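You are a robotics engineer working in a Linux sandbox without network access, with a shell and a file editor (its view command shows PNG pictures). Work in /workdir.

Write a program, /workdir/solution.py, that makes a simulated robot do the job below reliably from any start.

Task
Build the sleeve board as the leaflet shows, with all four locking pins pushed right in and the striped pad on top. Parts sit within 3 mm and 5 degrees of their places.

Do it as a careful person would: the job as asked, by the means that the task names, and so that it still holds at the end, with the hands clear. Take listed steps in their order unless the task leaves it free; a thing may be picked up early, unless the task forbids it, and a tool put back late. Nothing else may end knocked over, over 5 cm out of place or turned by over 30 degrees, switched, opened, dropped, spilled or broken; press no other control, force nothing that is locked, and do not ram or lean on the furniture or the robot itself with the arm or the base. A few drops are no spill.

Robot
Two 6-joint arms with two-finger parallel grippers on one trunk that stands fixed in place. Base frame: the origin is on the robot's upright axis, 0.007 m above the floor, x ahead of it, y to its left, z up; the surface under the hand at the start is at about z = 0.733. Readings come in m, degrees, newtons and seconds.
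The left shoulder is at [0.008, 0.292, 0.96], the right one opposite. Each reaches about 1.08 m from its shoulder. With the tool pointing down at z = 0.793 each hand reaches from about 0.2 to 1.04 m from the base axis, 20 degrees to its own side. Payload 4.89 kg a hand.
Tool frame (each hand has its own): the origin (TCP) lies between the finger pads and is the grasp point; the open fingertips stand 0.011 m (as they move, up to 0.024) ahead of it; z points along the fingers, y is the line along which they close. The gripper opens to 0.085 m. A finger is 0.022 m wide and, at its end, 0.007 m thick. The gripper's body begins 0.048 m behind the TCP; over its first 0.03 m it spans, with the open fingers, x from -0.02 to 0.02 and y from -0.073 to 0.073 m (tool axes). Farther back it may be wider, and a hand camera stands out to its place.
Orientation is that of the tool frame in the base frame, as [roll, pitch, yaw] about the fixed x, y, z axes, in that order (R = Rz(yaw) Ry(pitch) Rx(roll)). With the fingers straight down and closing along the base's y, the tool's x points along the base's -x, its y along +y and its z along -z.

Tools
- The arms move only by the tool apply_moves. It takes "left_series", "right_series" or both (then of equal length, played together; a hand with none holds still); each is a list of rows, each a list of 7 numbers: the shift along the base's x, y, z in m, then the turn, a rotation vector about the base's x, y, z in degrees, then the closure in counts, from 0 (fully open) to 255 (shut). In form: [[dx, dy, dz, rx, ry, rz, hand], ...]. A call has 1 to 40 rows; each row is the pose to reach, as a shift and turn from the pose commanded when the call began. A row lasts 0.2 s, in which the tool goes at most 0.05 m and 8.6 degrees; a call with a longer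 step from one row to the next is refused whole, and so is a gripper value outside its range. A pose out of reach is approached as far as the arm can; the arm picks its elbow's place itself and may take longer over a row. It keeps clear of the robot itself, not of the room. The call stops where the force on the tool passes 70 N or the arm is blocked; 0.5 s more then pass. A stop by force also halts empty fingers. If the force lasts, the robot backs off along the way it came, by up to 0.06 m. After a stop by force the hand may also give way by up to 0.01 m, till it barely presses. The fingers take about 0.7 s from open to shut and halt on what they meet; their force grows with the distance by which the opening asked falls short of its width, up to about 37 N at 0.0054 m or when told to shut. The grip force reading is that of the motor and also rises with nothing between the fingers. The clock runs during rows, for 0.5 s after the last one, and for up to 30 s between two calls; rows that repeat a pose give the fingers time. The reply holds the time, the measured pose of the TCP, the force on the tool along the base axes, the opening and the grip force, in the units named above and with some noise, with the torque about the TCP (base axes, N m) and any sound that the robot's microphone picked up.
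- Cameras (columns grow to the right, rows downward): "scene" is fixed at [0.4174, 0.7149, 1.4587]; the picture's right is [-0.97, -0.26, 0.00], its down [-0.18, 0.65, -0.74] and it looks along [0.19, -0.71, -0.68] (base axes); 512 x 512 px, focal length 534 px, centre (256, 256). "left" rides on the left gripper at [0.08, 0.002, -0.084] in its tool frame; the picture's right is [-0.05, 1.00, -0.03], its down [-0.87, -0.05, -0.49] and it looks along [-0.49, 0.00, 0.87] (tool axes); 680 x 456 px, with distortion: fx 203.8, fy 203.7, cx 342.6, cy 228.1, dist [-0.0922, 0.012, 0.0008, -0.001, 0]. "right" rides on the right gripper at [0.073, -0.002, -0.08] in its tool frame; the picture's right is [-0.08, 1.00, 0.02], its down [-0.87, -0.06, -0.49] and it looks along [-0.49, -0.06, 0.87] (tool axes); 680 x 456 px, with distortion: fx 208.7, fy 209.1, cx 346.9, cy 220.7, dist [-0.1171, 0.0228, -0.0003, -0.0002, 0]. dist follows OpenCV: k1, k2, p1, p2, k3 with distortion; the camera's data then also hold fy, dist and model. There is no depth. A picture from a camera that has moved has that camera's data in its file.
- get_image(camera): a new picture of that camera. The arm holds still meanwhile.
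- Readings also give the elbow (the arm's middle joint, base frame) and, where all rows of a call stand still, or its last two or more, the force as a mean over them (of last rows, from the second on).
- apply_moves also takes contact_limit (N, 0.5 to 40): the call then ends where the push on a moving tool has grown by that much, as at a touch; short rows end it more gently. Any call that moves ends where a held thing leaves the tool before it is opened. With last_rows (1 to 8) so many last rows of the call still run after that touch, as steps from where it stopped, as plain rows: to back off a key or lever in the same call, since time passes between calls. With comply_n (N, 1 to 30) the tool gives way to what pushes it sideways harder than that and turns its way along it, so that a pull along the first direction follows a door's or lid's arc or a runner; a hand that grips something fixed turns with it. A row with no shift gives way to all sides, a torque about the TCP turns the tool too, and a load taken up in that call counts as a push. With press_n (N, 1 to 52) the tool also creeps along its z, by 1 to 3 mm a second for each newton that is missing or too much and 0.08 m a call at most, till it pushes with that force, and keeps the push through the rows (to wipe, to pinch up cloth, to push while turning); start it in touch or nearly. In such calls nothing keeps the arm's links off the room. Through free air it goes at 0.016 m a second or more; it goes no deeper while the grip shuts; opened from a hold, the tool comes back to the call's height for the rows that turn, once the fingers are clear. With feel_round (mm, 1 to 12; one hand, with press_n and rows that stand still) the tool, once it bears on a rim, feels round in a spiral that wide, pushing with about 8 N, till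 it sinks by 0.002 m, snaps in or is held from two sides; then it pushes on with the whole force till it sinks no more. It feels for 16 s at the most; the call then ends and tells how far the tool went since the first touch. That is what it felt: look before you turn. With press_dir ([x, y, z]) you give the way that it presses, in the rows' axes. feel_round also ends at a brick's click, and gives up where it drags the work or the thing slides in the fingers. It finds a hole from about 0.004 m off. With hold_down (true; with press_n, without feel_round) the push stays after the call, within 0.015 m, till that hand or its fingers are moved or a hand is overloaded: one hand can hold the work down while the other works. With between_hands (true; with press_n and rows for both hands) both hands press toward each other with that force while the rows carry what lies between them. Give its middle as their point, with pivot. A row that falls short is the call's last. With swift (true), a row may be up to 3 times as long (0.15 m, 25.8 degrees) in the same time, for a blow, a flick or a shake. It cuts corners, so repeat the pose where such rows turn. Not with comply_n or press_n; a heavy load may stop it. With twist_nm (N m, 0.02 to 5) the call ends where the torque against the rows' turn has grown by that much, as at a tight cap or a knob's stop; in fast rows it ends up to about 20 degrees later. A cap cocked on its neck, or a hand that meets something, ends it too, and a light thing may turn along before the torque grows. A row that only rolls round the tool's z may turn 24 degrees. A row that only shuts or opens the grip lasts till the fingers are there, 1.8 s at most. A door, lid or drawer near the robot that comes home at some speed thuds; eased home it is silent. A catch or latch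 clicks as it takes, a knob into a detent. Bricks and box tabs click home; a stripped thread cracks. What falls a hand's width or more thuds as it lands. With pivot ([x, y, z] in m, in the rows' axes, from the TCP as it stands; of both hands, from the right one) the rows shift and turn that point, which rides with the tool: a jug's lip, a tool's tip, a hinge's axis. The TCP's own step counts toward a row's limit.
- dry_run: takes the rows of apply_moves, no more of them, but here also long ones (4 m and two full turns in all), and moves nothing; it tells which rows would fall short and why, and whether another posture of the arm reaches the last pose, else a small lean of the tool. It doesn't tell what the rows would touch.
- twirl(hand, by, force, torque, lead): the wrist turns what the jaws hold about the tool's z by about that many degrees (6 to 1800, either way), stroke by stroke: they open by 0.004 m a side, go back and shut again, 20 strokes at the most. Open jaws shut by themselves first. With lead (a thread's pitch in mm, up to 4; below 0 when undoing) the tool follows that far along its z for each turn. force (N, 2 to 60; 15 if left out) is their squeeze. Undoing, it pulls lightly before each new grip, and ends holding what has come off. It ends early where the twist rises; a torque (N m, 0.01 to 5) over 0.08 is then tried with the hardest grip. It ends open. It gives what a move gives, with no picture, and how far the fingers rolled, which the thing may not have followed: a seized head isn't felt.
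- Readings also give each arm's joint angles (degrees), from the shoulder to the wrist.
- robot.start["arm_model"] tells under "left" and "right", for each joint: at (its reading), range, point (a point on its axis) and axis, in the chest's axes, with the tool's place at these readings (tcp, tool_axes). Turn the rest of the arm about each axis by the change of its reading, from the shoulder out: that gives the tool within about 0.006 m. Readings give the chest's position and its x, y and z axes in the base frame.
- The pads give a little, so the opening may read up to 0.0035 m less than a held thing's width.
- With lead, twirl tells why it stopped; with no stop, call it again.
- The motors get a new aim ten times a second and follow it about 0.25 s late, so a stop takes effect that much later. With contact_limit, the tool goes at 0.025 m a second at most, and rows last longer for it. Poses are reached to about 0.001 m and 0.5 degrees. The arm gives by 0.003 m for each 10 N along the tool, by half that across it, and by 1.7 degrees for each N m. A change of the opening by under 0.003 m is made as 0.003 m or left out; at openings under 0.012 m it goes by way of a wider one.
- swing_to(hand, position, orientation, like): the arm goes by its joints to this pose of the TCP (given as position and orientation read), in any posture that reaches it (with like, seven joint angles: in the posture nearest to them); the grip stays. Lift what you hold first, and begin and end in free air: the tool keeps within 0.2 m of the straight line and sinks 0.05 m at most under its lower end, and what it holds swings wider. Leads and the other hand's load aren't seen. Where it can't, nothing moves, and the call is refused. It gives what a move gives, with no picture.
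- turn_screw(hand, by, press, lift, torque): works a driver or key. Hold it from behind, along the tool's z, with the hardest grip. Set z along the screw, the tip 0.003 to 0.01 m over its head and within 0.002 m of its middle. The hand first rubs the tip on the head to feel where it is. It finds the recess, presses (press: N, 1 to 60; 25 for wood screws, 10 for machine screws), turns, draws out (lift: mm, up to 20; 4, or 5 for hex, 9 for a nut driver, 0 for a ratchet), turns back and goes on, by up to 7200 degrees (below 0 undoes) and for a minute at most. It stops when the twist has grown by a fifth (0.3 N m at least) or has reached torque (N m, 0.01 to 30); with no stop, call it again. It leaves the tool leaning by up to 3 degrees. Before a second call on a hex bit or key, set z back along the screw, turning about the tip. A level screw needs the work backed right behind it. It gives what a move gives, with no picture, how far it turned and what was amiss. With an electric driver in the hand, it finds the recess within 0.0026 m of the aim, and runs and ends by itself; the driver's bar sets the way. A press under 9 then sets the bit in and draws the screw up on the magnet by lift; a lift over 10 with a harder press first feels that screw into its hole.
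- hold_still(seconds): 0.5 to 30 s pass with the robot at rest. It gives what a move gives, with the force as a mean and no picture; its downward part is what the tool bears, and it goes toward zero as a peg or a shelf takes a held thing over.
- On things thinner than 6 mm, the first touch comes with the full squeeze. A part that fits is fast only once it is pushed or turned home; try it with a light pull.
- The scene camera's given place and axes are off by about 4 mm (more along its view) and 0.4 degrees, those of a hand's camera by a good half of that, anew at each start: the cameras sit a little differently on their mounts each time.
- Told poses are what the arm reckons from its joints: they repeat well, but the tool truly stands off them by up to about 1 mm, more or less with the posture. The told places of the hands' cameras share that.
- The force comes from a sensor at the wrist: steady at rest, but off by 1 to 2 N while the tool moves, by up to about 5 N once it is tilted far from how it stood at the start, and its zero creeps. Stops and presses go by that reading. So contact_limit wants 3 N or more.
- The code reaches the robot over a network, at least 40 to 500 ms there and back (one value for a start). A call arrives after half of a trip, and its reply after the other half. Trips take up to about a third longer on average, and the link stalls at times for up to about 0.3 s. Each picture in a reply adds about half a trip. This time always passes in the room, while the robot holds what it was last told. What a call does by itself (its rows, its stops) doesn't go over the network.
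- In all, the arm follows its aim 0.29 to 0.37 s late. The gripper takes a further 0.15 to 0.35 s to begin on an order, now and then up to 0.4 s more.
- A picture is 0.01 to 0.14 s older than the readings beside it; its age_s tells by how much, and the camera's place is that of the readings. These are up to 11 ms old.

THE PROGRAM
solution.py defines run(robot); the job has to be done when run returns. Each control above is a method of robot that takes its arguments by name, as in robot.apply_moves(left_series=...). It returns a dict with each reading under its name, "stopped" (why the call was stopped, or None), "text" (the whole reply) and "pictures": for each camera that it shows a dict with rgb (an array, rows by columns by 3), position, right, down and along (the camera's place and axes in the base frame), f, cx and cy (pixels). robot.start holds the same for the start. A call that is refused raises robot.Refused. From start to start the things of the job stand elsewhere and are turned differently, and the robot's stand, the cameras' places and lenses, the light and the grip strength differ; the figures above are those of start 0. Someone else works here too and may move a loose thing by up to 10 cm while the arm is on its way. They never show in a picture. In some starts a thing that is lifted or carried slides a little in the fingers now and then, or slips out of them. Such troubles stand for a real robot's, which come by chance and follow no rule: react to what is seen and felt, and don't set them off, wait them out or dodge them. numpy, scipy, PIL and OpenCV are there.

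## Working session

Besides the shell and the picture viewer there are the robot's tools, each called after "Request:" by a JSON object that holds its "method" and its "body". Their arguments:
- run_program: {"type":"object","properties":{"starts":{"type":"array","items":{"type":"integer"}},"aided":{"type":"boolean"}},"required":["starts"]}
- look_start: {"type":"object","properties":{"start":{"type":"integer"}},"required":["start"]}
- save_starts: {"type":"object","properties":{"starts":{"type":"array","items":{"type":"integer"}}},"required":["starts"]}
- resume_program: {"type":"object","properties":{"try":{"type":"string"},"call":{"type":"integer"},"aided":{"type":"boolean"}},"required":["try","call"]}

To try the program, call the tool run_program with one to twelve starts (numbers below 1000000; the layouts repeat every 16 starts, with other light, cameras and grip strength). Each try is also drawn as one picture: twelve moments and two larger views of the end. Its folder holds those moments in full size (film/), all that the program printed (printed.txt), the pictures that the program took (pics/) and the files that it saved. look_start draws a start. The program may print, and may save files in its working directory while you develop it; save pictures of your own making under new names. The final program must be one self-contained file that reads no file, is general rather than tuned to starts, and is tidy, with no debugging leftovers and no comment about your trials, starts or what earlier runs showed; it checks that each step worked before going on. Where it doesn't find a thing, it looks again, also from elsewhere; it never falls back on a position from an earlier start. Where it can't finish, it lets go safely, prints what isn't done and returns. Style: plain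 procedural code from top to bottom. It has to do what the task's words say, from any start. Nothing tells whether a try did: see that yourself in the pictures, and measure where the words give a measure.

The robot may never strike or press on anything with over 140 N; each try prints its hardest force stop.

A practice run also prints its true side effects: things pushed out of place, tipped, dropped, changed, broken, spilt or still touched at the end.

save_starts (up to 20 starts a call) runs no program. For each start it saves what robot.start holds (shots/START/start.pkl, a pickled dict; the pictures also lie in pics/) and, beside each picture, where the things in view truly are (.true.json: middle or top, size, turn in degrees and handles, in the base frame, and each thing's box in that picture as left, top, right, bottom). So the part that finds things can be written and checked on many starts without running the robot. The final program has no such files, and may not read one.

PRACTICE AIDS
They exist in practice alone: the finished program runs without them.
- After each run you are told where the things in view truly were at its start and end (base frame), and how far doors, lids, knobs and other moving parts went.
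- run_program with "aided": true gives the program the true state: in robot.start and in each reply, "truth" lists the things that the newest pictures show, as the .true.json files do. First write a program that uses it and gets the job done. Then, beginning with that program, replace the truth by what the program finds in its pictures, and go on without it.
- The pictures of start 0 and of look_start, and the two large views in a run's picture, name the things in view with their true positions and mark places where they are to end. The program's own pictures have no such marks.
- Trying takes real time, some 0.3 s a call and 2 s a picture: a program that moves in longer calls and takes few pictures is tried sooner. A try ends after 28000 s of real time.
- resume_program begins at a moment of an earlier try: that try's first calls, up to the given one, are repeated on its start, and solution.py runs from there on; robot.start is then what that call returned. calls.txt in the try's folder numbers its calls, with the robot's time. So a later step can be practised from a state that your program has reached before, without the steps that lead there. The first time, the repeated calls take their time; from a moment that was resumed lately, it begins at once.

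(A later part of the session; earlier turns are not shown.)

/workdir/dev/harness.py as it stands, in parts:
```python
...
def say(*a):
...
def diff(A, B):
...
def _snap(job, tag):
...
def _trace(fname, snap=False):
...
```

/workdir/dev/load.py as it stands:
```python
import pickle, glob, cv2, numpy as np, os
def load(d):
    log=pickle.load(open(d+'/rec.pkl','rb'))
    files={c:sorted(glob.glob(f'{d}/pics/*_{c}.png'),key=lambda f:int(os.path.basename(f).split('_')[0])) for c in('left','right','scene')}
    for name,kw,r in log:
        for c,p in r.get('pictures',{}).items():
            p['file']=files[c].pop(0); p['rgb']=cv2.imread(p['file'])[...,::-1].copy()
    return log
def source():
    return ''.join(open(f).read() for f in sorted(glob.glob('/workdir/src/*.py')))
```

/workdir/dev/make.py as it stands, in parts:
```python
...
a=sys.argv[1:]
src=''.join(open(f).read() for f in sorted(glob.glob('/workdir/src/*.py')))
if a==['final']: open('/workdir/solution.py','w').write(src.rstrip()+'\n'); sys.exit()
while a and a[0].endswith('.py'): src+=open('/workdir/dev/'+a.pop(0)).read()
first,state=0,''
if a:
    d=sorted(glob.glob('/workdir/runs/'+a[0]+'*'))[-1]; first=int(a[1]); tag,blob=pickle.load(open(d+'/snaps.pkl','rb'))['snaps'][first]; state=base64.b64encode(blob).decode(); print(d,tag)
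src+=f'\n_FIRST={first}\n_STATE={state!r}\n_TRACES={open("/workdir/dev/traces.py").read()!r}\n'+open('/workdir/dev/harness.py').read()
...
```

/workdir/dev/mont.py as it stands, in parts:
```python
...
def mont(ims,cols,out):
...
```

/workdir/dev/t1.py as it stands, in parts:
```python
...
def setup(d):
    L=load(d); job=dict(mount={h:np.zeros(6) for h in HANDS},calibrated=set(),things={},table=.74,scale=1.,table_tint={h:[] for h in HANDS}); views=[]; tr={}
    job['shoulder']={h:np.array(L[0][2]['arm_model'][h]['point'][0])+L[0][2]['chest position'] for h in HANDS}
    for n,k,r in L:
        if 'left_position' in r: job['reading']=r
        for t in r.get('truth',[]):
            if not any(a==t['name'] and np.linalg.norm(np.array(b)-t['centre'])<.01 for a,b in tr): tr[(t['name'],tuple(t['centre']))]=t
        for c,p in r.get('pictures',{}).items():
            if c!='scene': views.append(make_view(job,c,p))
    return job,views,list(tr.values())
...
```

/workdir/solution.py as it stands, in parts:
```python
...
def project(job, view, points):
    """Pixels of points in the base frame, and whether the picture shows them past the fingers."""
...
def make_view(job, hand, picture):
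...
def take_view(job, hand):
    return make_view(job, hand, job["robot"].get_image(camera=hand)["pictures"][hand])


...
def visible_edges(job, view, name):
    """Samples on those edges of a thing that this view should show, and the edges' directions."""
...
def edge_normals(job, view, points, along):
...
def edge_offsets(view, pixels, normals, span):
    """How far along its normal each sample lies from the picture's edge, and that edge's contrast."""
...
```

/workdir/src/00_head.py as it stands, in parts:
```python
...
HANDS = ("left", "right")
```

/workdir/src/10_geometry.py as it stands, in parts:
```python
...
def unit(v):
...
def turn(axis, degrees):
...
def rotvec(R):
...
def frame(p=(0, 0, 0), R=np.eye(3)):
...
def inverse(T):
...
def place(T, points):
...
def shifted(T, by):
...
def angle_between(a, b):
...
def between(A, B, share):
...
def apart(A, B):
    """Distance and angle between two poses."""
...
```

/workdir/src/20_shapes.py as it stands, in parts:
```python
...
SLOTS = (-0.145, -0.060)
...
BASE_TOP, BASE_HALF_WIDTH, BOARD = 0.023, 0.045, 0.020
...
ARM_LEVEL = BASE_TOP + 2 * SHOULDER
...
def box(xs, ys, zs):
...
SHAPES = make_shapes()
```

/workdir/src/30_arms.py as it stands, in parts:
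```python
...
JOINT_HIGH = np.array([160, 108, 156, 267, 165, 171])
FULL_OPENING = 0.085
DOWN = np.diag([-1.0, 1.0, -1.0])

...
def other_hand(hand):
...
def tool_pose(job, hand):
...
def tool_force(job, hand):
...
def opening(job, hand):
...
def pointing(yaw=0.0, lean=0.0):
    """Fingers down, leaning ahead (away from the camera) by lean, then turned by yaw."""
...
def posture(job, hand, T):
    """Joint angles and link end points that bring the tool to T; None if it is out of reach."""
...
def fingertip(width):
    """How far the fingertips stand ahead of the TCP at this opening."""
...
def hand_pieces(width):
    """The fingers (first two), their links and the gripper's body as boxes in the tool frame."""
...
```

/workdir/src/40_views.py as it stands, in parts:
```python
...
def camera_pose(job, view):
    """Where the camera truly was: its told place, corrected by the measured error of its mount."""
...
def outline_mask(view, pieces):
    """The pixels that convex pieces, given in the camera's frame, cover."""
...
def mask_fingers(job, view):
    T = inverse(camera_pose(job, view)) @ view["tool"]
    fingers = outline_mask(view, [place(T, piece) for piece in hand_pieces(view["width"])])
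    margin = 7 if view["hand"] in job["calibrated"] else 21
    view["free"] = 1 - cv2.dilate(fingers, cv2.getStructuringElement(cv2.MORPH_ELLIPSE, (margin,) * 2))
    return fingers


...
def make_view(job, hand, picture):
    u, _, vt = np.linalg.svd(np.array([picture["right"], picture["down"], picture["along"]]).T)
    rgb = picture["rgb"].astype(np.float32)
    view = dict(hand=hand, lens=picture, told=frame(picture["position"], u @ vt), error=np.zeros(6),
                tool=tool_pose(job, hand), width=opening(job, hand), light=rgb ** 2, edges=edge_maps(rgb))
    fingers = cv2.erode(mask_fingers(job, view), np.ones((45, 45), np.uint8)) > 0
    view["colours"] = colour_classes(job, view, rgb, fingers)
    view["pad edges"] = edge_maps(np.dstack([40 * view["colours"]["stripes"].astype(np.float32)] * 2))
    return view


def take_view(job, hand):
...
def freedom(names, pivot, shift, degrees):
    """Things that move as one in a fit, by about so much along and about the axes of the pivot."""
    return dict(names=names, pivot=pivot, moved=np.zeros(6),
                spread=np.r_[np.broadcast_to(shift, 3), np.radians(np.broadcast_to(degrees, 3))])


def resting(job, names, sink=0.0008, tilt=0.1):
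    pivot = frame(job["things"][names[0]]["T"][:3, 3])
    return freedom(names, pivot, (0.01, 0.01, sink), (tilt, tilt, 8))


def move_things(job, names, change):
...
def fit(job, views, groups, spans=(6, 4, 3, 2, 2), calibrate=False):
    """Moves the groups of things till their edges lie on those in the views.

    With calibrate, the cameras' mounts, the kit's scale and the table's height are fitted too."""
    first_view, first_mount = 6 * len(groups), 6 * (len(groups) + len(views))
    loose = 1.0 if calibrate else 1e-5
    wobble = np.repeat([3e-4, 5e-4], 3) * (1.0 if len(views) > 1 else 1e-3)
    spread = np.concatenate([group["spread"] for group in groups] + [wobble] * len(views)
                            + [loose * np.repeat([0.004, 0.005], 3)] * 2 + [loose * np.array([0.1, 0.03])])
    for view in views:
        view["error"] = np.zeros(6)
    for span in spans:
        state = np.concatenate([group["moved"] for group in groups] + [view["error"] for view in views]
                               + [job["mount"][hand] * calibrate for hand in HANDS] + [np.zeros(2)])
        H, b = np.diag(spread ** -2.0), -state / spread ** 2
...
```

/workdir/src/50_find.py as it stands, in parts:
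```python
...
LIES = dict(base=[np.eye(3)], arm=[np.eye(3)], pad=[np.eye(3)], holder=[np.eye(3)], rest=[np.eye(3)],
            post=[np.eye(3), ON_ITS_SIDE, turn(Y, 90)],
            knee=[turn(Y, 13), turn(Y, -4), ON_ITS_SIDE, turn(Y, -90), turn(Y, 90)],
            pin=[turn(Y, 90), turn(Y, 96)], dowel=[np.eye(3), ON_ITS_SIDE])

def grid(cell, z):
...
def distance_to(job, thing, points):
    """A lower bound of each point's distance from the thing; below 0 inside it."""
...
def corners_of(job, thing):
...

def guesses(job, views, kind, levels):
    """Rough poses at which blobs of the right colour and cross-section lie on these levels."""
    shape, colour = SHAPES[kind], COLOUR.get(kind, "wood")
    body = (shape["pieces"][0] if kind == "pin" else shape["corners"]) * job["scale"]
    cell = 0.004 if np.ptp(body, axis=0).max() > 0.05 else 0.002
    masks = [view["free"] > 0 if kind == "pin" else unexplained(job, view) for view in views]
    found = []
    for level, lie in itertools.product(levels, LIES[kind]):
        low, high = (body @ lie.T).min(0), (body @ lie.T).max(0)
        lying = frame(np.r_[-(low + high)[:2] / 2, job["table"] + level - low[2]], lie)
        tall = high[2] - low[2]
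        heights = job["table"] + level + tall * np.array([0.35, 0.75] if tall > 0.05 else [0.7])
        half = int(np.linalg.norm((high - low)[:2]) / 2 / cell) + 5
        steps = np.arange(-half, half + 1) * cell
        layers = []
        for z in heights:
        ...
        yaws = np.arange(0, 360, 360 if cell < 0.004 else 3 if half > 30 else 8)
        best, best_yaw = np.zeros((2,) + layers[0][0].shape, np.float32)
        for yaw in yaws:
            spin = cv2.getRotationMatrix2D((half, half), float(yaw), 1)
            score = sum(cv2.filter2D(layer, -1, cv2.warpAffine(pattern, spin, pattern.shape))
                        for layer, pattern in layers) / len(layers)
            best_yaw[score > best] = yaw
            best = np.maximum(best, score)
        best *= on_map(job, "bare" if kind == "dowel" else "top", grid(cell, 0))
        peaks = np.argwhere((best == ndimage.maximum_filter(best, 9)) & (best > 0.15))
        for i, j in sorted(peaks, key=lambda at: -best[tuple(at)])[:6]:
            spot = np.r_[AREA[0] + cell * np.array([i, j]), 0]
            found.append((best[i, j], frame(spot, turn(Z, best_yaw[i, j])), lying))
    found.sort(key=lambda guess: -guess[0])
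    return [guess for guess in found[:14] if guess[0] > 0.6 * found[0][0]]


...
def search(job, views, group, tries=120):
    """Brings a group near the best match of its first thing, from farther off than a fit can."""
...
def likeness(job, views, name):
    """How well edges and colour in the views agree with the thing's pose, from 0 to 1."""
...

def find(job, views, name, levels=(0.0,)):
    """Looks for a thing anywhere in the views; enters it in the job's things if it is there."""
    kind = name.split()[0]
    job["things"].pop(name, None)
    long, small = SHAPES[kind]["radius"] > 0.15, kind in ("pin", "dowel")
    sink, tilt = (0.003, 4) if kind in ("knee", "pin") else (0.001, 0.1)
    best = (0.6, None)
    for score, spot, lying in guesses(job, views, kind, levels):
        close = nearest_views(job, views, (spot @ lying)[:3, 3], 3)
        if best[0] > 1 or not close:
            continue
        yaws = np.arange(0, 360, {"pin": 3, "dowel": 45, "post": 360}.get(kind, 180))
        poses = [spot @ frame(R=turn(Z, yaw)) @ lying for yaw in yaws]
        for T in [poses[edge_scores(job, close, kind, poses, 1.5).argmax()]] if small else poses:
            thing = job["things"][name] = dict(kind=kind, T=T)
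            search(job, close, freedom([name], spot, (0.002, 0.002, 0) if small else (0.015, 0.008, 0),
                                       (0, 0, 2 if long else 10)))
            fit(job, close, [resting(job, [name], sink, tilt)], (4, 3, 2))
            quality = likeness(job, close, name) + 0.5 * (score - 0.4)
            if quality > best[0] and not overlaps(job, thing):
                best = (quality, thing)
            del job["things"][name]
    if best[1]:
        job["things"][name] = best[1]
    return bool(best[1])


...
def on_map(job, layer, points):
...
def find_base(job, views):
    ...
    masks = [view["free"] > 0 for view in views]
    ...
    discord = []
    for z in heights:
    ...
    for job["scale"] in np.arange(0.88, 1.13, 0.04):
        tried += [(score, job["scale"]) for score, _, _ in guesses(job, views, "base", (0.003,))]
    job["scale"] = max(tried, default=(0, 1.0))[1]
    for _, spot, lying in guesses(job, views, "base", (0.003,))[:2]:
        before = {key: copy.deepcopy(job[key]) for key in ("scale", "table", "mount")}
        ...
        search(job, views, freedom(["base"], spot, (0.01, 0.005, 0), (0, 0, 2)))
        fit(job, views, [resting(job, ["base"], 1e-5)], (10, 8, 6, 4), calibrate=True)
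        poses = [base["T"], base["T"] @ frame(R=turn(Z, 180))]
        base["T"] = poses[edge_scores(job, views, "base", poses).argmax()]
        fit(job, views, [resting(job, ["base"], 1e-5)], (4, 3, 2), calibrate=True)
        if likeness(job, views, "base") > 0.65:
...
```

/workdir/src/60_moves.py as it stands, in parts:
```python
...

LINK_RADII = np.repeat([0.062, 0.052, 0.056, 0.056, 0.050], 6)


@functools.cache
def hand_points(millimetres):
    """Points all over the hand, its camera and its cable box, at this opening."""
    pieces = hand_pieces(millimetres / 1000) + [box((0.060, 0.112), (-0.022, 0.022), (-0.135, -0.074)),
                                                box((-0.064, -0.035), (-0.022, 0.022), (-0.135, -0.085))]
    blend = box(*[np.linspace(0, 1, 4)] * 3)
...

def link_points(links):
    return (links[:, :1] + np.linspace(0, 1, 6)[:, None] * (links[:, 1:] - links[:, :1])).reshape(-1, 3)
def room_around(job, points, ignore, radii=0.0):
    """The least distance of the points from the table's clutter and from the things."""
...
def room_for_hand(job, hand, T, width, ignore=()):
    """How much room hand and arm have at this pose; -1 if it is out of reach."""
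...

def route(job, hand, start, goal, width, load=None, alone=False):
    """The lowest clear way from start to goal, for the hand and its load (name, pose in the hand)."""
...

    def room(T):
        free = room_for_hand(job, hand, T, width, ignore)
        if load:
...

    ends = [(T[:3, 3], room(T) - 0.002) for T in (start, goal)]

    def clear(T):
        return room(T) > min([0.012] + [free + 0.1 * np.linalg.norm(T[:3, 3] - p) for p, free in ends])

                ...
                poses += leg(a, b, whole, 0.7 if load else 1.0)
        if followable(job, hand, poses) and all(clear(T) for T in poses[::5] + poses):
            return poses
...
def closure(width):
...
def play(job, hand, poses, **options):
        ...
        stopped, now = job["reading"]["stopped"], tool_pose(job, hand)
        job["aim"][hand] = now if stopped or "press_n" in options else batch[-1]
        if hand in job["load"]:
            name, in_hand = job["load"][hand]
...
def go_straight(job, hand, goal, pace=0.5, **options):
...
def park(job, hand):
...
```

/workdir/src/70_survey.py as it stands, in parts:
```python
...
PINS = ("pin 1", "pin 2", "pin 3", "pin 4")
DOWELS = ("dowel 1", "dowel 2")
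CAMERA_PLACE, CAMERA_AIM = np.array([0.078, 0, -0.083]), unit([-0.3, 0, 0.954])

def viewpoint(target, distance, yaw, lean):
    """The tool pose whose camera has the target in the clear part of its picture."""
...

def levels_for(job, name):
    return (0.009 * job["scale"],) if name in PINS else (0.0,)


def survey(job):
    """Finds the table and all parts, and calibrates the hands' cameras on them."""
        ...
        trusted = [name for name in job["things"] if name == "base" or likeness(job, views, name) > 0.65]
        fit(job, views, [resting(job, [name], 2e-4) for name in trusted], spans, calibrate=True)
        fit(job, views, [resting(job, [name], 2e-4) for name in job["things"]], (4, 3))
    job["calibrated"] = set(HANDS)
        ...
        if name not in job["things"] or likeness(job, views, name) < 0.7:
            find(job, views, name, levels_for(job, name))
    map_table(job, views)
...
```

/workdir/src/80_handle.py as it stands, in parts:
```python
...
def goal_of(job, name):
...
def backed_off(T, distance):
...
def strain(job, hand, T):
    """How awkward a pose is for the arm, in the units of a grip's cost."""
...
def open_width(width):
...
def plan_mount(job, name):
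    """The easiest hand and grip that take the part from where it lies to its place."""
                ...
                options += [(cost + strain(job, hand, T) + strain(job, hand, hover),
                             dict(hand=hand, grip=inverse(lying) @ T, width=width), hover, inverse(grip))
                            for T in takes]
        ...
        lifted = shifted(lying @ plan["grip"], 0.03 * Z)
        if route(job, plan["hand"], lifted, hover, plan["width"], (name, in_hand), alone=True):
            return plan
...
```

```bash
cd /workdir && python3 - <<'E'
def sub(p,*pairs):
    p='/workdir/src/'+p; s=open(p).read()
    for a,b in zip(pairs[::2],pairs[1::2]):
        assert s.count(a)==1,(p,a,s.count(a)); s=s.replace(a,b)
    open(p,'w').write(s)
open('/workdir/dev/ed.py','w').write('''def sub(p,*pairs):
    import glob
    p=glob.glob('/workdir/src/'+p+'*')[0]; s=open(p).read()
    for a,b in zip(pairs[::2],pairs[1::2]):
        assert s.count(a)==1,(p,a,s.count(a)); s=s.replace(a,b)
    open(p,'w').write(s)
def put(text,after=None):
    """replace (or insert after another) the top-level functions in text"""
    import glob,re
    for f in re.split(r'\\n\\n\\n(?=def |@)',text.strip()):
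        name=re.search(r'^def (\\w+)',f,re.M)[1]
        for target,keep in ((name,False),(after,True)):
            hit=[(p,m) for p in sorted(glob.glob('/workdir/src/*.py')) for m in [re.search(r'^(@.*\\n)?def %s\\(.*\\n(?:(?:[ ].*)?\\n)*'%target,open(p).read(),re.M)] if m]
            if hit: break
        else: raise Exception('no place for '+name)
        p,m=hit[0]; s=open(p).read(); open(p,'w').write(s[:m.end() if keep else m.start()]+f+'\\n\\n\\n'+s[m.end():]); after=name
def drop(*names):
    import glob,re
    for p in glob.glob('/workdir/src/*.py'):
        s=open(p).read()
        for n in names: s=re.sub(r'^(@.*\\n)?def %s\\(.*\\n(?:(?:[ ].*)?\\n)*'%n,'',s,flags=re.M)
        open(p,'w').write(s)
''')
sub('50_find.py',
'''knee=[turn(Y, 13), turn(Y, -4),''','''knee=[turn(Y, 13.7), turn(Y, -5),''',
'''pin=[turn(Y, 90), turn(Y, 96)]''','''pin=[turn(Y, 95.4)]''',
'''def guesses(job, views, kind, levels):
    """Rough poses at which blobs of the right colour and cross-section lie on these levels."""''',
'''def beds(job, kind, cells, on_things):
    """Where a thing may lie: (height over the table, its turn, the cells of that surface)."""
    found = [(0.003 * (kind == "base"), lie, on_map(job, "bare" if kind == "dowel" else "top", cells))
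             for lie in LIES[kind]]
    for thing in job["things"].values():
        top = corners_of(job, thing)[:, 2].max()
        if thing["kind"] == "rest" and kind == "pin":
            over = distance_to(job, thing, cells + Z * (job["table"] + 0.002)) < 0.01
            found = [(level, lie, area & ~over) for level, lie, area in found]
            found.append((0.0089 * job["scale"], turn(Y, 90), over))
        elif on_things and thing["kind"] not in ("pin", "dowel"):
            over = distance_to(job, thing, cells + Z * (top - 0.005)) < 0.3 * SHAPES[kind]["radius"]
            found += [(top - job["table"], lie, over) for lie in LIES[kind]]
    return found


def guesses(job, views, kind, on_things=False):
    """Rough poses at which blobs of the right colour and cross-section lie."""''',
'''for level, lie in itertools.product(levels, LIES[kind]):''','''for level, lie, area in beds(job, kind, grid(cell, 0), on_things):''',
'''        best *= on_map(job, "bare" if kind == "dowel" else "top", grid(cell, 0))
''','''        best *= area
''',
'''def find(job, views, name, levels=(0.0,)):''','''def find(job, views, name, on_things=False):''',
'''    sink, tilt = (0.003, 4) if kind in ("knee", "pin") else (0.001, 0.1)
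''','',
'''guesses(job, views, kind, levels):
        close''','''guesses(job, views, kind, on_things):
        close''',
'''resting(job, [name], sink, tilt)]''','''resting(job, [name])]''',
'''score, _, _ in guesses(job, views, "base", (0.003,))''','''score, _, _ in guesses(job, views, "base")''',
'''guesses(job, views, "base", (0.003,))[:2]''','''guesses(job, views, "base")[:2]''',
'''["base"], 1e-5)], (10''','''["base"])], (10''','''["base"], 1e-5)], (4''','''["base"])], (4''')
sub('70_survey.py','''def levels_for(job, name):
    return (0.009 * job["scale"],) if name in PINS else (0.0,)


''','',', levels_for(job, name))',')','[name], 2e-4) for name in trusted','[name]) for name in trusted','[name], 2e-4) for name in job','[name]) for name in job')
sub('40_views.py','''def resting(job, names, sink=0.0008, tilt=0.1):
    pivot = frame(job["things"][names[0]]["T"][:3, 3])
    return freedom(names, pivot, (0.01, 0.01, sink), (tilt, tilt, 8))''','''def resting(job, names, shift=0.01, degrees=8):
    """The freedom of things that can only slide on what they lie on."""
    return freedom(names, frame(job["things"][names[0]]["T"][:3, 3]), (shift, shift, 0), (0, 0, degrees))''',
'''np.radians(np.broadcast_to(degrees, 3))])''','''np.radians(np.broadcast_to(degrees, 3))] + 1e-7)''',
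'''    view["free"] = 1 - cv2.dilate(fingers, cv2''','''    other_arm = outline_mask(view, [place(inverse(camera_pose(job, view)), piece) for piece in view["other arm"]])
    view["free"] = 1 - cv2.dilate(fingers | other_arm, cv2''',
'''    fingers = cv2.erode(mask_fingers''','''    view["other arm"] = arm_pieces(job, other_hand(hand))
    fingers = cv2.erode(mask_fingers''',
'np.repeat([3e-4, 5e-4], 3)','np.repeat([5e-4, 1e-3], 3)')
sub('60_moves.py','''hand_pieces(millimetres / 1000) + [box((0.060, 0.112), (-0.022, 0.022), (-0.135, -0.074)),
                                                box((-0.064, -0.035), (-0.022, 0.022), (-0.135, -0.085))]''','hand_pieces(millimetres / 1000) + HAND_EXTRAS',
'''LINK_RADII = np.repeat([0.062, 0.052, 0.056, 0.056, 0.050], 6)


''','',
'''        job["aim"][hand] = now if stopped or "press_n" in options else batch[-1]
''','''        astray = apart(batch[-1], now)[0] > 0.002 and np.linalg.norm(tool_force(job, hand)) < 5
        job["aim"][hand] = now if stopped or astray or "press_n" in options else batch[-1]
''')
sub('30_arms.py','''FULL_OPENING = 0.085
''','''LINK_RADII = np.repeat([0.062, 0.052, 0.056, 0.056, 0.050], 6)
FULL_OPENING = 0.085
HAND_EXTRAS = [box((0.060, 0.112), (-0.022, 0.022), (-0.135, -0.074)),
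               box((-0.064, -0.035), (-0.022, 0.022), (-0.135, -0.085))]
''')
import sys; sys.path.insert(0,'/workdir/dev')
from ed import put
put('''
def arm_pieces(job, hand):
    """Convex pieces in the base frame that cover an arm as it stands."""
    T = tool_pose(job, hand)
    reached = posture(job, hand, T)
    ball = unit(box(*[(-1, 0, 1)] * 3))
    return ([place(T, piece) for piece in hand_pieces(opening(job, hand)) + HAND_EXTRAS]
            + [np.vstack([end + radius * ball for end in link])
               for link, radius in zip(reached[1] if reached else (), LINK_RADII[::6])])
''','hand_pieces')
put('''
def in_sight(job, hand, eye, target, ignore):
    """Whether neither the other arm nor a thing stands between this hand's camera and the target."""
    line = target + np.arange(0.02, np.linalg.norm(eye - target), 0.008)[:, None] * unit(eye - target)
    other = other_hand(hand)
    points, radii = arm_points(job, other, tool_pose(job, other), opening(job, other))
    return room_around(job, line, ignore) > 0 and (cdist(line, points) - radii).min() > 0.01


def viewpoints(job, hand, target, distance, sides=(), ignore=()):
    """Poses that show the target, best from one of these sides and near where the hand is."""
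    options = []
    for yaw, lean, farther in itertools.product(range(0, 360, 20), (-10, 10, 30, 45), (0, 0.06, 0.14)):
        T = viewpoint(target, distance + farther, yaw, lean)
        shift, angle = apart(tool_pose(job, hand), T)
        askew = min((angle_between(place(T, CAMERA_PLACE) - target, side) for side in sides), default=0)
        options.append((askew + 150 * farther + 20 * shift + 0.1 * angle, T))
    other = other_hand(hand)
    for _, T in sorted(options, key=lambda option: option[0]):
        if (posture(job, hand, T) and in_sight(job, hand, place(T, CAMERA_PLACE), target, ignore)
                and room_between_arms(job, hand, T, FULL_OPENING, tool_pose(job, other), opening(job, other)) > 0.04):
            yield T


def look_from(job, hand, poses, count=99):
    """Views from the first so many of these poses that the hand can get to."""
    views = []
    for T in itertools.islice((T for T in poses if room_for_hand(job, hand, T, FULL_OPENING) > 0.02), 10):
        if go(job, hand, T, FULL_OPENING):
            views.append(take_view(job, hand))
            if len(views) == count:
                break
    return views
''','viewpoint')
put('''
def arm_points(job, hand, T, width):
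    """Balls, as middles and radii, that make up an arm with its tool at T."""
    reached = posture(job, hand, T)
    points = place(T, hand_points(round(width * 1000))[::3])
    if not reached:
        return points, np.zeros(len(points))
    return np.vstack([points, link_points(reached[1])]), np.r_[np.zeros(len(points)), LINK_RADII]


def room_between_arms(job, hand, T, width, other_T, other_width):
    a, a_radii = arm_points(job, hand, T, width)
    b, b_radii = arm_points(job, other_hand(hand), other_T, other_width)
    return (cdist(a, b) - a_radii[:, None] - b_radii).min()
''','link_points')
put('''
def go(job, hand, goal, width=None):
    """Moves to the goal by a clear way and sets the fingers to width as it arrives; tells if it got there."""
    start = job["aim"][hand]
    widths = opening(job, hand), opening(job, hand) if width is None else width
    poses = route(job, hand, start, goal, widths, job["load"].get(hand))
    if not poses or play(job, hand, poses[1::2] + [goal], width):
        return False
    job["aim"][hand] = between(job["aim"][hand], tool_pose(job, hand), 0.5)
    return apart(tool_pose(job, hand), goal)[0] < 0.005


def play(job, hand, poses, width=None, **options):
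    """Sends the poses as rows, the last third with the fingers at width; tells why it stopped, if so."""
    closures = np.full(len(poses), float(job["closure"][hand]))
    if width is not None:
        closures[2 * len(poses) // 3:] = closure(width)
    for first in range(0, len(poses), 40):
        aim, batch = job["aim"][hand], poses[first:first + 40]
        rows = [[*(T[:3, 3] - aim[:3, 3]), *rotvec(T[:3, :3] @ aim[:3, :3].T), fingers]
                for T, fingers in zip(batch, closures[first:])]
        job["reading"] = job["robot"].apply_moves(**{hand + "_series": np.array(rows).tolist()}, **options)
        job["closure"][hand] = rows[-1][6]
        stopped, now = job["reading"]["stopped"], tool_pose(job, hand)
        astray = apart(batch[-1], now)[0] > 0.002 and np.linalg.norm(tool_force(job, hand)) < 5
        job["aim"][hand] = now if stopped or astray or "press_n" in options else batch[-1]
        if hand in job["load"]:
            name, in_hand = job["load"][hand]
            job["things"][name]["T"] = now @ in_hand
        if stopped:
            break
    return stopped


def set_opening(job, hand, width):
    play(job, hand, [job["aim"][hand]], width)
''')
sub('60_moves.py','def route(job, hand, start, goal, width, load','def route(job, hand, start, goal, widths, load',
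'''    def room(T):
''','''    def room(T, width):
''','''room(T) - 0.002) for T in (start, goal)]''','''room(T, width) - 0.002) for T, width in zip((start, goal), widths)]''',
'''    def clear(T):
        return room(T) > min([0.012] + [free + 0.1 * np.linalg.norm(T[:3, 3] - p) for p, free in ends])''',
'''    def clear(poses, i):
        margin = min([0.015] + [free + 0.1 * np.linalg.norm(poses[i][:3, 3] - p) for p, free in ends])
        return room(poses[i], widths[0] if i < 0.6 * len(poses) else max(widths)) > margin''',
'''all(clear(T) for T in poses[::5] + poses)''','''all(clear(poses, i) for k in (0, 2, 4, 1, 3) for i in range(k, len(poses), 5))''',
'''zip((start, goal), widths)]''','''((start, widths[0]), (goal, max(widths)))]''')
sub('80_handle.py','hover, plan["width"], (name','hover, [plan["width"]] * 2, (name',
'''grip=inverse(lying) @ T, width=width)''','''grip=inverse(lying) @ T, width=width, spin=inverse(goal) @ put @ inverse(T) @ lying)''')
E
cat > src/85_mount.py <<'E'
# ---------------------------------------------------------------- putting parts in

def middle_of(job, name):
    corners = corners_of(job, job["things"][name])
    return (corners.min(0) + corners.max(0)) / 2


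def refit(job, views, group):
    """Fits a group to the views, with a search if need be; leaves it as it was if they don't show it."""
    name = group["names"][0]
    before, tried = job["things"][name]["T"], []
    for wide in (False, True):
        if wide:
            search(job, views, group)
        fit(job, views, [dict(group, pivot=job["things"][name]["T"] @ inverse(before) @ group["pivot"])])
        tried.append((likeness(job, views, name) - 0.03 * wide, job["things"][name]["T"]))
        move_things(job, group["names"], before @ inverse(tried[-1][1]))
        if tried[-1][0] > 0.85:
            break
    quality, T = max(tried, key=lambda result: result[0])
    say('   refit', name, [round(t[0], 2) for t in tried], diff(before, T))  # DEV
    if quality > 0.55:
        move_things(job, group["names"], T @ inverse(before))
    return quality > 0.55


def push(job, hand, way, limit):
    """Moves slowly along the way till the push has grown by the limit."""
    shares = np.linspace(0, 1, 2 + int(np.linalg.norm(way) / 0.002))[1:]
    stopped = play(job, hand, [shifted(job["aim"][hand], share * way) for share in shares], contact_limit=limit)
    return stopped


def take(job, name, plan):
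    """Looks at the part once more, grips it and lifts it."""
    hand, grip, width = plan["hand"], plan["grip"], plan["width"]
    thing = job["things"][name]
    if not go_past(job, hand, backed_off(thing["T"] @ grip, 0.04), FULL_OPENING):
        return False
    if not refit(job, [take_view(job, hand)], resting(job, [name], 0.005, 5)):
        del job["things"][name]
        return False
    go_straight(job, hand, backed_off(thing["T"] @ grip, 0.03), width=open_width(width))
    go_straight(job, hand, thing["T"] @ grip, contact_limit=8)
    set_opening(job, hand, 0)
    say('   width', width, opening(job, hand), tool_force(job, hand))  # DEV
    job["load"][hand] = (name, inverse(grip))
    go_straight(job, hand, shifted(job["aim"][hand], 0.03 * Z))
    return True


def go_past(job, hand, goal, width=None):
    """Like go, but sends the other arm home if that is in the way."""
    other = other_hand(hand)
    if room_between_arms(job, hand, goal, FULL_OPENING, tool_pose(job, other), opening(job, other)) < 0.05:
        park(job, other)
    return go(job, hand, goal, width) or (park(job, other) and go(job, hand, goal, width))


def put_pose(job, name, plan):
    """The tool pose that has the held part in its place, and the way along which it goes in."""
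    goal, way = goal_of(job, name)
    return goal @ plan["spin"] @ inverse(job["load"][plan["hand"]][1]), way


def line_up(job, name, plan):
    """Brings the part before its place, and measures both with the cameras of both hands."""
    hand = plan["hand"]
    put, way = put_pose(job, name, plan)
    if not go_past(job, hand, shifted(put, -way - 0.02 * unit(way))):
        return False
    tool = tool_pose(job, hand)
    target = middle_of(job, name) + 0.02 * unit(way)
    views = look_from(job, other_hand(hand), viewpoints(
        job, other_hand(hand), target, 0.2, (tool[:3, 1], -tool[:3, 1]), [name]), 1)
    views.append(take_view(job, hand))
    groups = [freedom([name], tool @ frame((0, 0, 0.012)), (0.004, 0.0003, 0.004), (0.4, 5, 0.4)),
              resting(job, job["built"], 0.004, 2)]
    if not all([refit(job, views, group) for group in groups]):
        return False
    _a, _b = job["things"][name]["T"], job["things"]["base"]["T"]  # DEV
    fit(job, views, groups, (3, 2, 2))
    say('   both', len(views), diff(_a, job["things"][name]["T"]), diff(_b, job["things"]["base"]["T"]), [v['error'][:3] * 1000 for v in views])  # DEV
    job["load"][hand] = (name, inverse(tool) @ job["things"][name]["T"])
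    put, way = put_pose(job, name, plan)
    return not go_straight(job, hand, shifted(put, -way - 0.004 * unit(way)), contact_limit=8)


def holds(job, hand, name, other_poses):
    """Poses in which shut fingertips bear on top of the work while the other hand pushes this pin."""
    top = ARM_LEVEL + BOARD
    spots = [(SLOTS[0], top), (SLOTS[1], top), (-0.01, top if name in PINS[2:] else ARM_LEVEL)]
    options = []
    for (x, z), yaw, lean in itertools.product(spots, range(0, 360, 30), range(-45, 46, 15)):
        R = pointing(yaw, lean)
        spot = place(job["things"]["base"]["T"], np.array([x, 0, z]) * job["scale"])
        T = frame(spot - R @ (0.011 * np.sign(lean), 0, fingertip(0)), R)
        if posture(job, hand, T):
            options.append((0.3 * abs(lean) + 150 * abs(x - SLOTS[PINS.index(name) % 2]) + strain(job, hand, T)
                            + 0.05 * apart(T, tool_pose(job, hand))[1], T))
    for _, T in sorted(options, key=lambda option: option[0]):
        if (all(room_between_arms(job, hand, T, 0, pose, 0.03) > 0.025 for pose in other_poses)
                and room_for_hand(job, hand, shifted(T, 0.02 * Z), 0) > 0.012):
            yield T


def hold_down(job, hand, name, other_poses):
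    for T in itertools.islice(holds(job, hand, name, other_poses), 6):
        if go(job, hand, shifted(T, 0.03 * Z), 0):
            go_straight(job, hand, shifted(T, 0.003 * Z))
            outward = unit((T[:3, 3] - job["shoulder"][hand]) * (1, 1, 0))
            play(job, hand, [job["aim"][hand]] * 6, press_n=42, hold_down=True,
                 press_dir=unit(-Z - 0.1 * outward - 0.05 * unit(goal_of(job, name)[1])).tolist())
            say('   hold', tool_force(job, hand), diff(T, tool_pose(job, hand)))  # DEV
            return tool_force(job, hand)[2] > 25
    return False


def push_home(job, name, plan):
    """Pushes the part in, feeling round for the hole where it meets a rim; tells if it is home."""
    hand = plan["hand"]
    put, way = put_pose(job, name, plan)
    inward, depth = unit(way), np.linalg.norm(way)

    def left():
        return (put - tool_pose(job, hand))[:3, 3] @ inward

    def note(what, stopped):  # DEV
        R = job['things']['base']['T'][:3, :3]  # DEV
        say('   ' + what, (tool_pose(job, hand) - put)[:3, 3] @ R * 1000, 'F', tool_force(job, hand) @ R, 'M', np.array(job['reading'][hand + '_ft_torque']) @ R * 100, stopped and stopped.split('): ')[-1][:40], job['reading']['clock'])  # DEV

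    note('push', push(job, hand, (left() + 0.005) * inward, 9))
    for reach in (3, 6):
        if left() > depth - 0.006:
            note('feel', play(job, hand, [job["aim"][hand]] * 2, press_n=10, feel_round=reach, press_dir=inward.tolist()))
    if left() < depth - 0.004:
        note('home', push(job, hand, (left() + 0.012) * inward, 16))
    return left() < 0.0025


def let_go(job, hand):
    job["load"].pop(hand, None)
    set_opening(job, hand, opening(job, hand) + 0.012)
    go_straight(job, hand, backed_off(job["aim"][hand], 0.05))


def mount(job, name):
    thing = job["things"][name]
    plan = plan_mount(job, name)
    say(plan['hand'], plan['grip'][:3, 2])  # DEV
    hand, other = plan["hand"], other_hand(plan["hand"])
    assert take(job, name, plan)
    job['plan'] = plan; _snap(job, ('line_up', name))  # DEV
    assert line_up(job, name, plan)
    if name in PINS:
        assert hold_down(job, other, name, [tool_pose(job, hand), put_pose(job, name, plan)[0]])
    _snap(job, ('push', name))  # DEV
    ok = push_home(job, name, plan)
    take_view(job, hand); take_view(job, other); assert ok
    thing["T"] = goal_of(job, name)[0]
    job["built"].append(name)
    let_go(job, hand)
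    if name in PINS:
        go_straight(job, other, shifted(job["aim"][other], 0.05 * Z))


E
cat > src/90_run.py <<'E'
# ---------------------------------------------------------------- the job

ORDER = ("post", "knee", *PINS[:2], "arm", *PINS[2:], *DOWELS, "pad")


def build(job):
    for name in ORDER:
        if name not in job["built"]:
            mount(job, name)
    for hand in HANDS:
        park(job, hand)


def run(robot):
    start = robot.start
    job = dict(robot=robot, reading=start, things={}, built=["base"], load={}, table=0.74, scale=1.0,
               calibrated=set(), mount={hand: np.zeros(6) for hand in HANDS},
               table_tint={hand: [] for hand in HANDS}, closure={hand: 0 for hand in HANDS},
               shoulder={hand: np.add(start["arm_model"][hand]["point"][0], start["chest position"])
                         for hand in HANDS})
    job["aim"] = {hand: tool_pose(job, hand) for hand in HANDS}
    survey(job)
    say(job['table'], job['scale'], {h: m * 1000 for h, m in job['mount'].items()}, 'missing', set(ORDER) - set(job['things']))  # DEV
    build(job)
E
cat > dev/traces.py <<'E'
for _f in ('mount',): _trace(_f, True)
E
python3 dev/make.py
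```

```text
(no output)
```

Request:
{"method": "run_program", "body": {"starts": [0], "aided": true}}

```text
start 0: the program crashed; ended at 343 s after 142 calls; force stops 0; side effects: sb pin3 is still touched; picture: runs/014_start0/film.png
truly, at the start (base frame, m): base board middle [0.633, -0.068, 0.745], turned -87.0 degrees; straight post middle [0.519, 0.053, 0.799], turned 129.0 degrees; knee post middle [0.563, 0.299, 0.793], turned -90.0 degrees; arm board middle [0.751, -0.066, 0.743], turned -93.0 degrees; locking pin middle [0.745, -0.351, 0.751], turned -99.0 degrees; locking pin middle [0.736, -0.403, 0.751], turned -99.0 degrees; locking pin middle [0.728, -0.456, 0.751], turned -99.0 degrees; locking pin middle [0.72, -0.509, 0.751], turned -99.0 degrees; dowel middle [0.54, -0.095, 0.747], turned 176.0 degrees; dowel middle [0.497, -0.272, 0.747], turned 139.0 degrees; striped pad middle [0.863, -0.101, 0.743], turned -87.0 degrees; pin rest middle [0.733, -0.43, 0.743], turned -99.0 degrees; post holder middle [0.764, 0.281, 0.746], turned -97.0 degrees
truly, at the end (base frame, m): base board middle [0.637, -0.067, 0.745], turned -86.0 degrees; straight post middle [0.625, 0.087, 0.803], turned 94.0 degrees; knee post middle [0.635, -0.042, 0.803], turned -86.0 degrees; arm board middle [0.637, -0.067, 0.859], turned -86.0 degrees; locking pin middle [0.605, -0.006, 0.747], turned -86.0 degrees; locking pin middle [0.737, -0.403, 0.751], turned -99.0 degrees; locking pin middle [0.599, 0.085, 0.747], turned -86.0 degrees; locking pin middle [0.532, 0.081, 0.857], turned -86.0 degrees; dowel middle [0.54, -0.095, 0.747], turned 176.0 degrees; dowel middle [0.497, -0.272, 0.747], turned 139.0 degrees; striped pad middle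 [0.863, -0.101, 0.743], turned -87.0 degrees; post holder middle [0.764, 0.281, 0.746], turned -97.0 degrees
real 315 s, cpu 45 s
Traceback (most recent call last):
  File "solution.py", line 1387, in run
    _run(rec)
    ~~~~^^^^^
  File "solution.py", line 1335, in run
    build(job)
    ~~~~~^^^^^
  File "solution.py", line 1320, in build
    mount(job, name)
    ~~~~~^^^^^^^^^^^
  File "solution.py", line 1373, in outer
    r = inner(job, *a, **k)
  File "solution.py", line 1299, in mount
    assert line_up(job, name, plan)
           ~~~~~~~^^^^^^^^^^^^^^^^^
AssertionError
```

```bash
cd /workdir && cat runs/014_start0/trace.txt | sed 's/np.float64//g;s/array//g' | cut -c1-190
```

```text
35 0.7326 1.066 {'left': ([ 2.3, -2.2, -5. , -0.6, -5.3, -0.6]), 'right': ([-2.2,  1.2, -1. , -0.6, -5.2,  0.6])} missing set()
35 >> mount post
35 left [ 0. -0. -1.]
37    refit post [(0.82), (0.78)] [-0.7  0.1 -0. ] [-0.  -0.   0.2]
40    width 0.0341 0.034 [-0.9  0.6  0.6]
45    refit post [(0.85), (0.82)] [ 0.6 -0.1 -1. ] [-0.2 -0.4 -0. ]
45    refit base [(0.96)] [-0.2  0.4  0. ] [-0.  0. -0.]
45    both 2 [ 0.1 -0.2 -0. ] [-0.   0.1 -0. ] [ 0.1 -0.2 -0. ] [-0.  0. -0.] [([ 0.1, -0. , -0.9]), ([ 0.4, -0.1, -0.1])]
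47    push [0.1 0.4 0.5] F [-0.7 -1.   1.3] M [ 5.8 13.7  4. ] the force on the tool changed by as much 127
48    home [0.4 0.4 0.4] F [-0.1 -0.7  0.9] M [ 6.8 -3.4  1. ] the force on the tool changed by as much 129
52    mount post -> None
52 >> mount knee
52 right [-0. -0. -1.]
55    refit knee [(0.86)] [0.1 0.5 0. ] [-0.  -0.   0.1]
58    width 0.0341 0.034 [-1.1 -0.9 -0.5]
63    refit knee [(0.9)] [ 0.5  0.  -0.2] [ 0.2  0.3 -0.2]
63    refit base [(0.9)] [0.1 0.1 0. ] [-0.  0. -0.]
63    both 2 [-0.  -0.1  0.5] [ 0.1 -0.  -0.1] [0.1 0.4 0. ] [-0.  0. -0.] [([-0.1, -0.1,  0.6]), ([ 0. ,  0.4, -0.5])]
65    push [-0.3  0.4  1. ] F [ 0.3 -0.6 -1.5] M [ 7.8 12.6  2. ] the force on the tool changed by as much 167
66    home [-0.1  0.5  1. ] F [ 0.5 -0.6 -2.3] M [10.  16.4  2. ] the force on the tool changed by as much 168.9
70    mount knee -> None
70 >> mount pin 1
70 right [ 1.  -0.   0.3]
72    refit pin 1 [(0.71), (0.68)] [ 0.  -0.1  0.1] [ 2.3  0.  -0. ]
75    width 0.01705 0.0167 [-0.2  0.1  0. ]
81    refit pin 1 [(0.61), (0.5)] [-1.4  0.1 -1.4] [-0.3  0.7  0. ]
81    refit base [(0.88)] [-0.1 -0.1  0. ] [ 0.  -0.   0.2]
81    both 2 [-0.5  0.  -0.3] [-0.1  0.3 -0. ] [ 0.2  0.1 -0. ] [-0.  0. -0.] [([ 0.4, -0.1,  0.1]), ([-0.1, -0.3, -0.2])]
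85    hold [-2.4  1.1 43.2] [ 0.1 -0.3 -0.9] [-0.8 -0.   0.1]
86    push [-0.3 -2.7  0.7] F [ 1.9 -2.7  0.4] M [ 3.  -0.2 -2. ] the force on the tool changed by as much 220.3
87    home [-0.4 -2.1  0.8] F [ 1.8 -1.3 -0.4] M [6.4 6.6 1. ] the force on the tool changed by as much 222.1
92    mount pin 1 -> None
92 >> mount pin 2
92 right [ 1.  -0.   0.3]
94    refit pin 2 [(0.67), (0.78)] [-0.  -0.1  1.8] [ 0.2 -0.  -0. ]
97    width 0.01705 0.0173 [-0.1 -0.2 -0.4]
102    refit pin 2 [(0.68), (0.65)] [ 0.2  0.1 -0.3] [-0.2  0.2  0. ]
102    refit base [(0.88)] [-0.4  0.3  0. ] [-0.   0.  -0.2]
102    both 2 [0.8 0.1 1.1] [-0.1 -0.3  0. ] [ 0.3  0.1 -0. ] [-0.  0. -0.] [([ 0.3, -0.2,  0.2]), ([-0.3, -0.2, -0.2])]
106    hold [-2.5  0.3 42.9] [ 0.3 -0.2 -0.7] [-0.6 -0.4 -0. ]
107    push [ 0.4  1.7 -0.6] F [-0.4 -3.2 -3.1] M [8.4 6.5 5. ] the force on the tool changed by as much 270.7
108    home [ 1.   4.3 -0.6] F [-0.3  0.7 -3.9] M [7.2 3.6 4. ] the force on the tool changed by as much 272.7
113    mount pin 2 -> None
113 >> mount arm
113 left [ 0. -0. -1.]
115    refit arm [(1.0)] [-0.1 -0.2  0. ] [-0.  0. -0.]
118    width 0.05578 0.056 [ 0.1 -0.3  0.5]
124    refit arm [(0.95)] [-0.1  0.3 -0.3] [-0.1 -0.2  0.1]
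124    refit base [(0.94)] [-0.6  3.9  0. ] [ 0.  -0.   0.8]
124    both 2 [-0.   0.2 -0.8] [0. 0. 0.] [-0.1 -0.4  0. ] [-0.  0. -0.] [([ 0.2, -0.9, -0.2]), ([-0. , -0.5,  0.8])]
126    push [-0.  -0.1  0.5] F [ 0.2 -0.  -1.8] M [-0.9  1.1  2. ] the force on the tool changed by as much 309.4
127    home [-0.  -0.1  0.5] F [-0.  -0.2 -1.2] M [-1.1 -1.9  4. ] the force on the tool changed by as much 311.4
131    mount arm -> None
131 >> mount pin 3
131 right [1.  0.  0.3]
133    refit pin 3 [(0.79), (0.61)] [-0.   0.6  0.6] [0.7 0.  0. ]
136    width 0.01705 0.0163 [ 0.3 -0.4 -0.4]
142    refit pin 3 [(0.44), (0.52)] [ 0.6  0.3 -0.9] [ 0.1 -0.   0.4]
142    refit base [(0.93)] [-0.2 -0.5  0. ] [ 0.  -0.   0.1]
```

```bash
cd /workdir && export OPENBLAS_NUM_THREADS=1
sed -i "s|if a==\['final'\]: open('/workdir/solution.py','w').write(src.rstrip()+'\\\\n')|if a==['final']: open('/workdir/solution.py','w').write(''.join(l for l in src.splitlines(True) if not l.rstrip().endswith('# DEV')).rstrip()+'\\\\n')|" dev/make.py && grep final dev/make.py | tail -1 | cut -c1-100
cat > dev/at.py <<'E'
from t1 import *
import t1, zlib
t1.say=say=lambda *a: print(*a)
t1._snap=lambda *a: None
def diff(A,B):
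    D=inverse(A)@B; return '%s %s'%(D[:3,3]*1000,rotvec(D[:3,:3]))
t1.diff=diff
_c={}
def rundir(r): return sorted(glob.glob('/workdir/runs/'+r+('' if 'start' in r else '*')))[-1]
def getlog(r):
    d=rundir(r)
    if d not in _c: _c.clear(); _c[d]=(load(d),pickle.load(open(d+'/snaps.pkl','rb')))
    return _c[d]
def snap(r,call):
    L,S=getlog(r); k=max(c for c in S['snaps'] if c<=call); job=pickle.loads(zlib.decompress(S['snaps'][k][1]))
    job['reading']=[x[2] for x in L[:k-S['first']+1] if 'left_position' in x[2]][-1]; return job
def view_at(r,job,call):
    L,S=getlog(r); i=call-S['first']; job['reading']=[x[2] for x in L[:i+1] if 'left_position' in x[2]][-1]
    for h,(n,ih) in job['load'].items(): job['things'][n]['T']=tool_pose(job,h)@ih
    (c,p),=L[i][2]['pictures'].items(); v=make_view(job,c,p); v['truth']=L[i][2].get('truth'); return v
def piccalls(r,a=0,b=9999):
    L,S=getlog(r); return [i+S['first'] for i,x in enumerate(L) if x[0]=='get_image' and a<=i+S['first']<=b]
def zoom(job,v,point,half=40,k=6,names=None,plain=False):
    px=project(job,v,np.array(point))[0]; u0,v0=np.rint(px).astype(int)-half
    M=np.float32([[k,0,-k*u0+(k-1)/2],[0,k,-k*v0+(k-1)/2]]); im=cv2.warpAffine(v['lens']['rgb'][...,::-1].copy(),M,(2*half*k,)*2,flags=cv2.INTER_CUBIC)
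    im=np.clip(255*(im/255.)**.75,0,255).astype(np.uint8)
    for n in () if plain else names or job['things']:
        p,a=visible_edges(job,v,n)
        if len(p):
            px,nr=edge_normals(job,v,p,a); o,c=edge_offsets(v,px,nr,3)
            for q,b,cc in zip(px,o,c): cv2.circle(im,tuple(np.rint(M@np.r_[q,1]).astype(int)),1 if k>2 else 0,(0,255,0) if abs(b)<1 and cc>7 else (255,0,255),-1)
    return im[::-1,::-1].copy()
E
cat > dev/t5.py <<'E'
from at import *
ims=[]
for c,n in((81,'pin 1'),(102,'pin 2'),(142,'pin 3')):
    job=snap('014',c)
    for i in piccalls('014',0,c)[-2:]:
        v=view_at('014',job,i); ims.append(zoom(job,v,middle_of(job,n),55,4,[n]))
    T=job['things'][n]['T']; m=place(T,(0,0,.04*job['scale'])); print(m*1000,T[2,2]*57.3,[(t['centre'],t['tilt'],t['foot_top_z']) for t in v['truth'] if np.linalg.norm(m-t['centre'])<.02])
mont(ims[::2]+ims[1::2],3,'v/a.png')
E
python3 dev/t5.py
```

```text
if a==['final']: open('/workdir/solution.py','w').write(''.join(l for l in src.splitlines(True) if n
[513.17  80.43 746.47] 8.72728021481882e-05 [([0.514, 0.081, 0.747], 91, [0.737, 0.757])]
[518.42 -10.64 746.1 ] -0.09981086027819153 [([0.517, -0.011, 0.746], 90, [0.737, 0.756])]
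[532.81  81.17 857.07] 2.181821715512315e-05 [([0.532, 0.081, 0.857], 90, [0.846, 0.868])]
```

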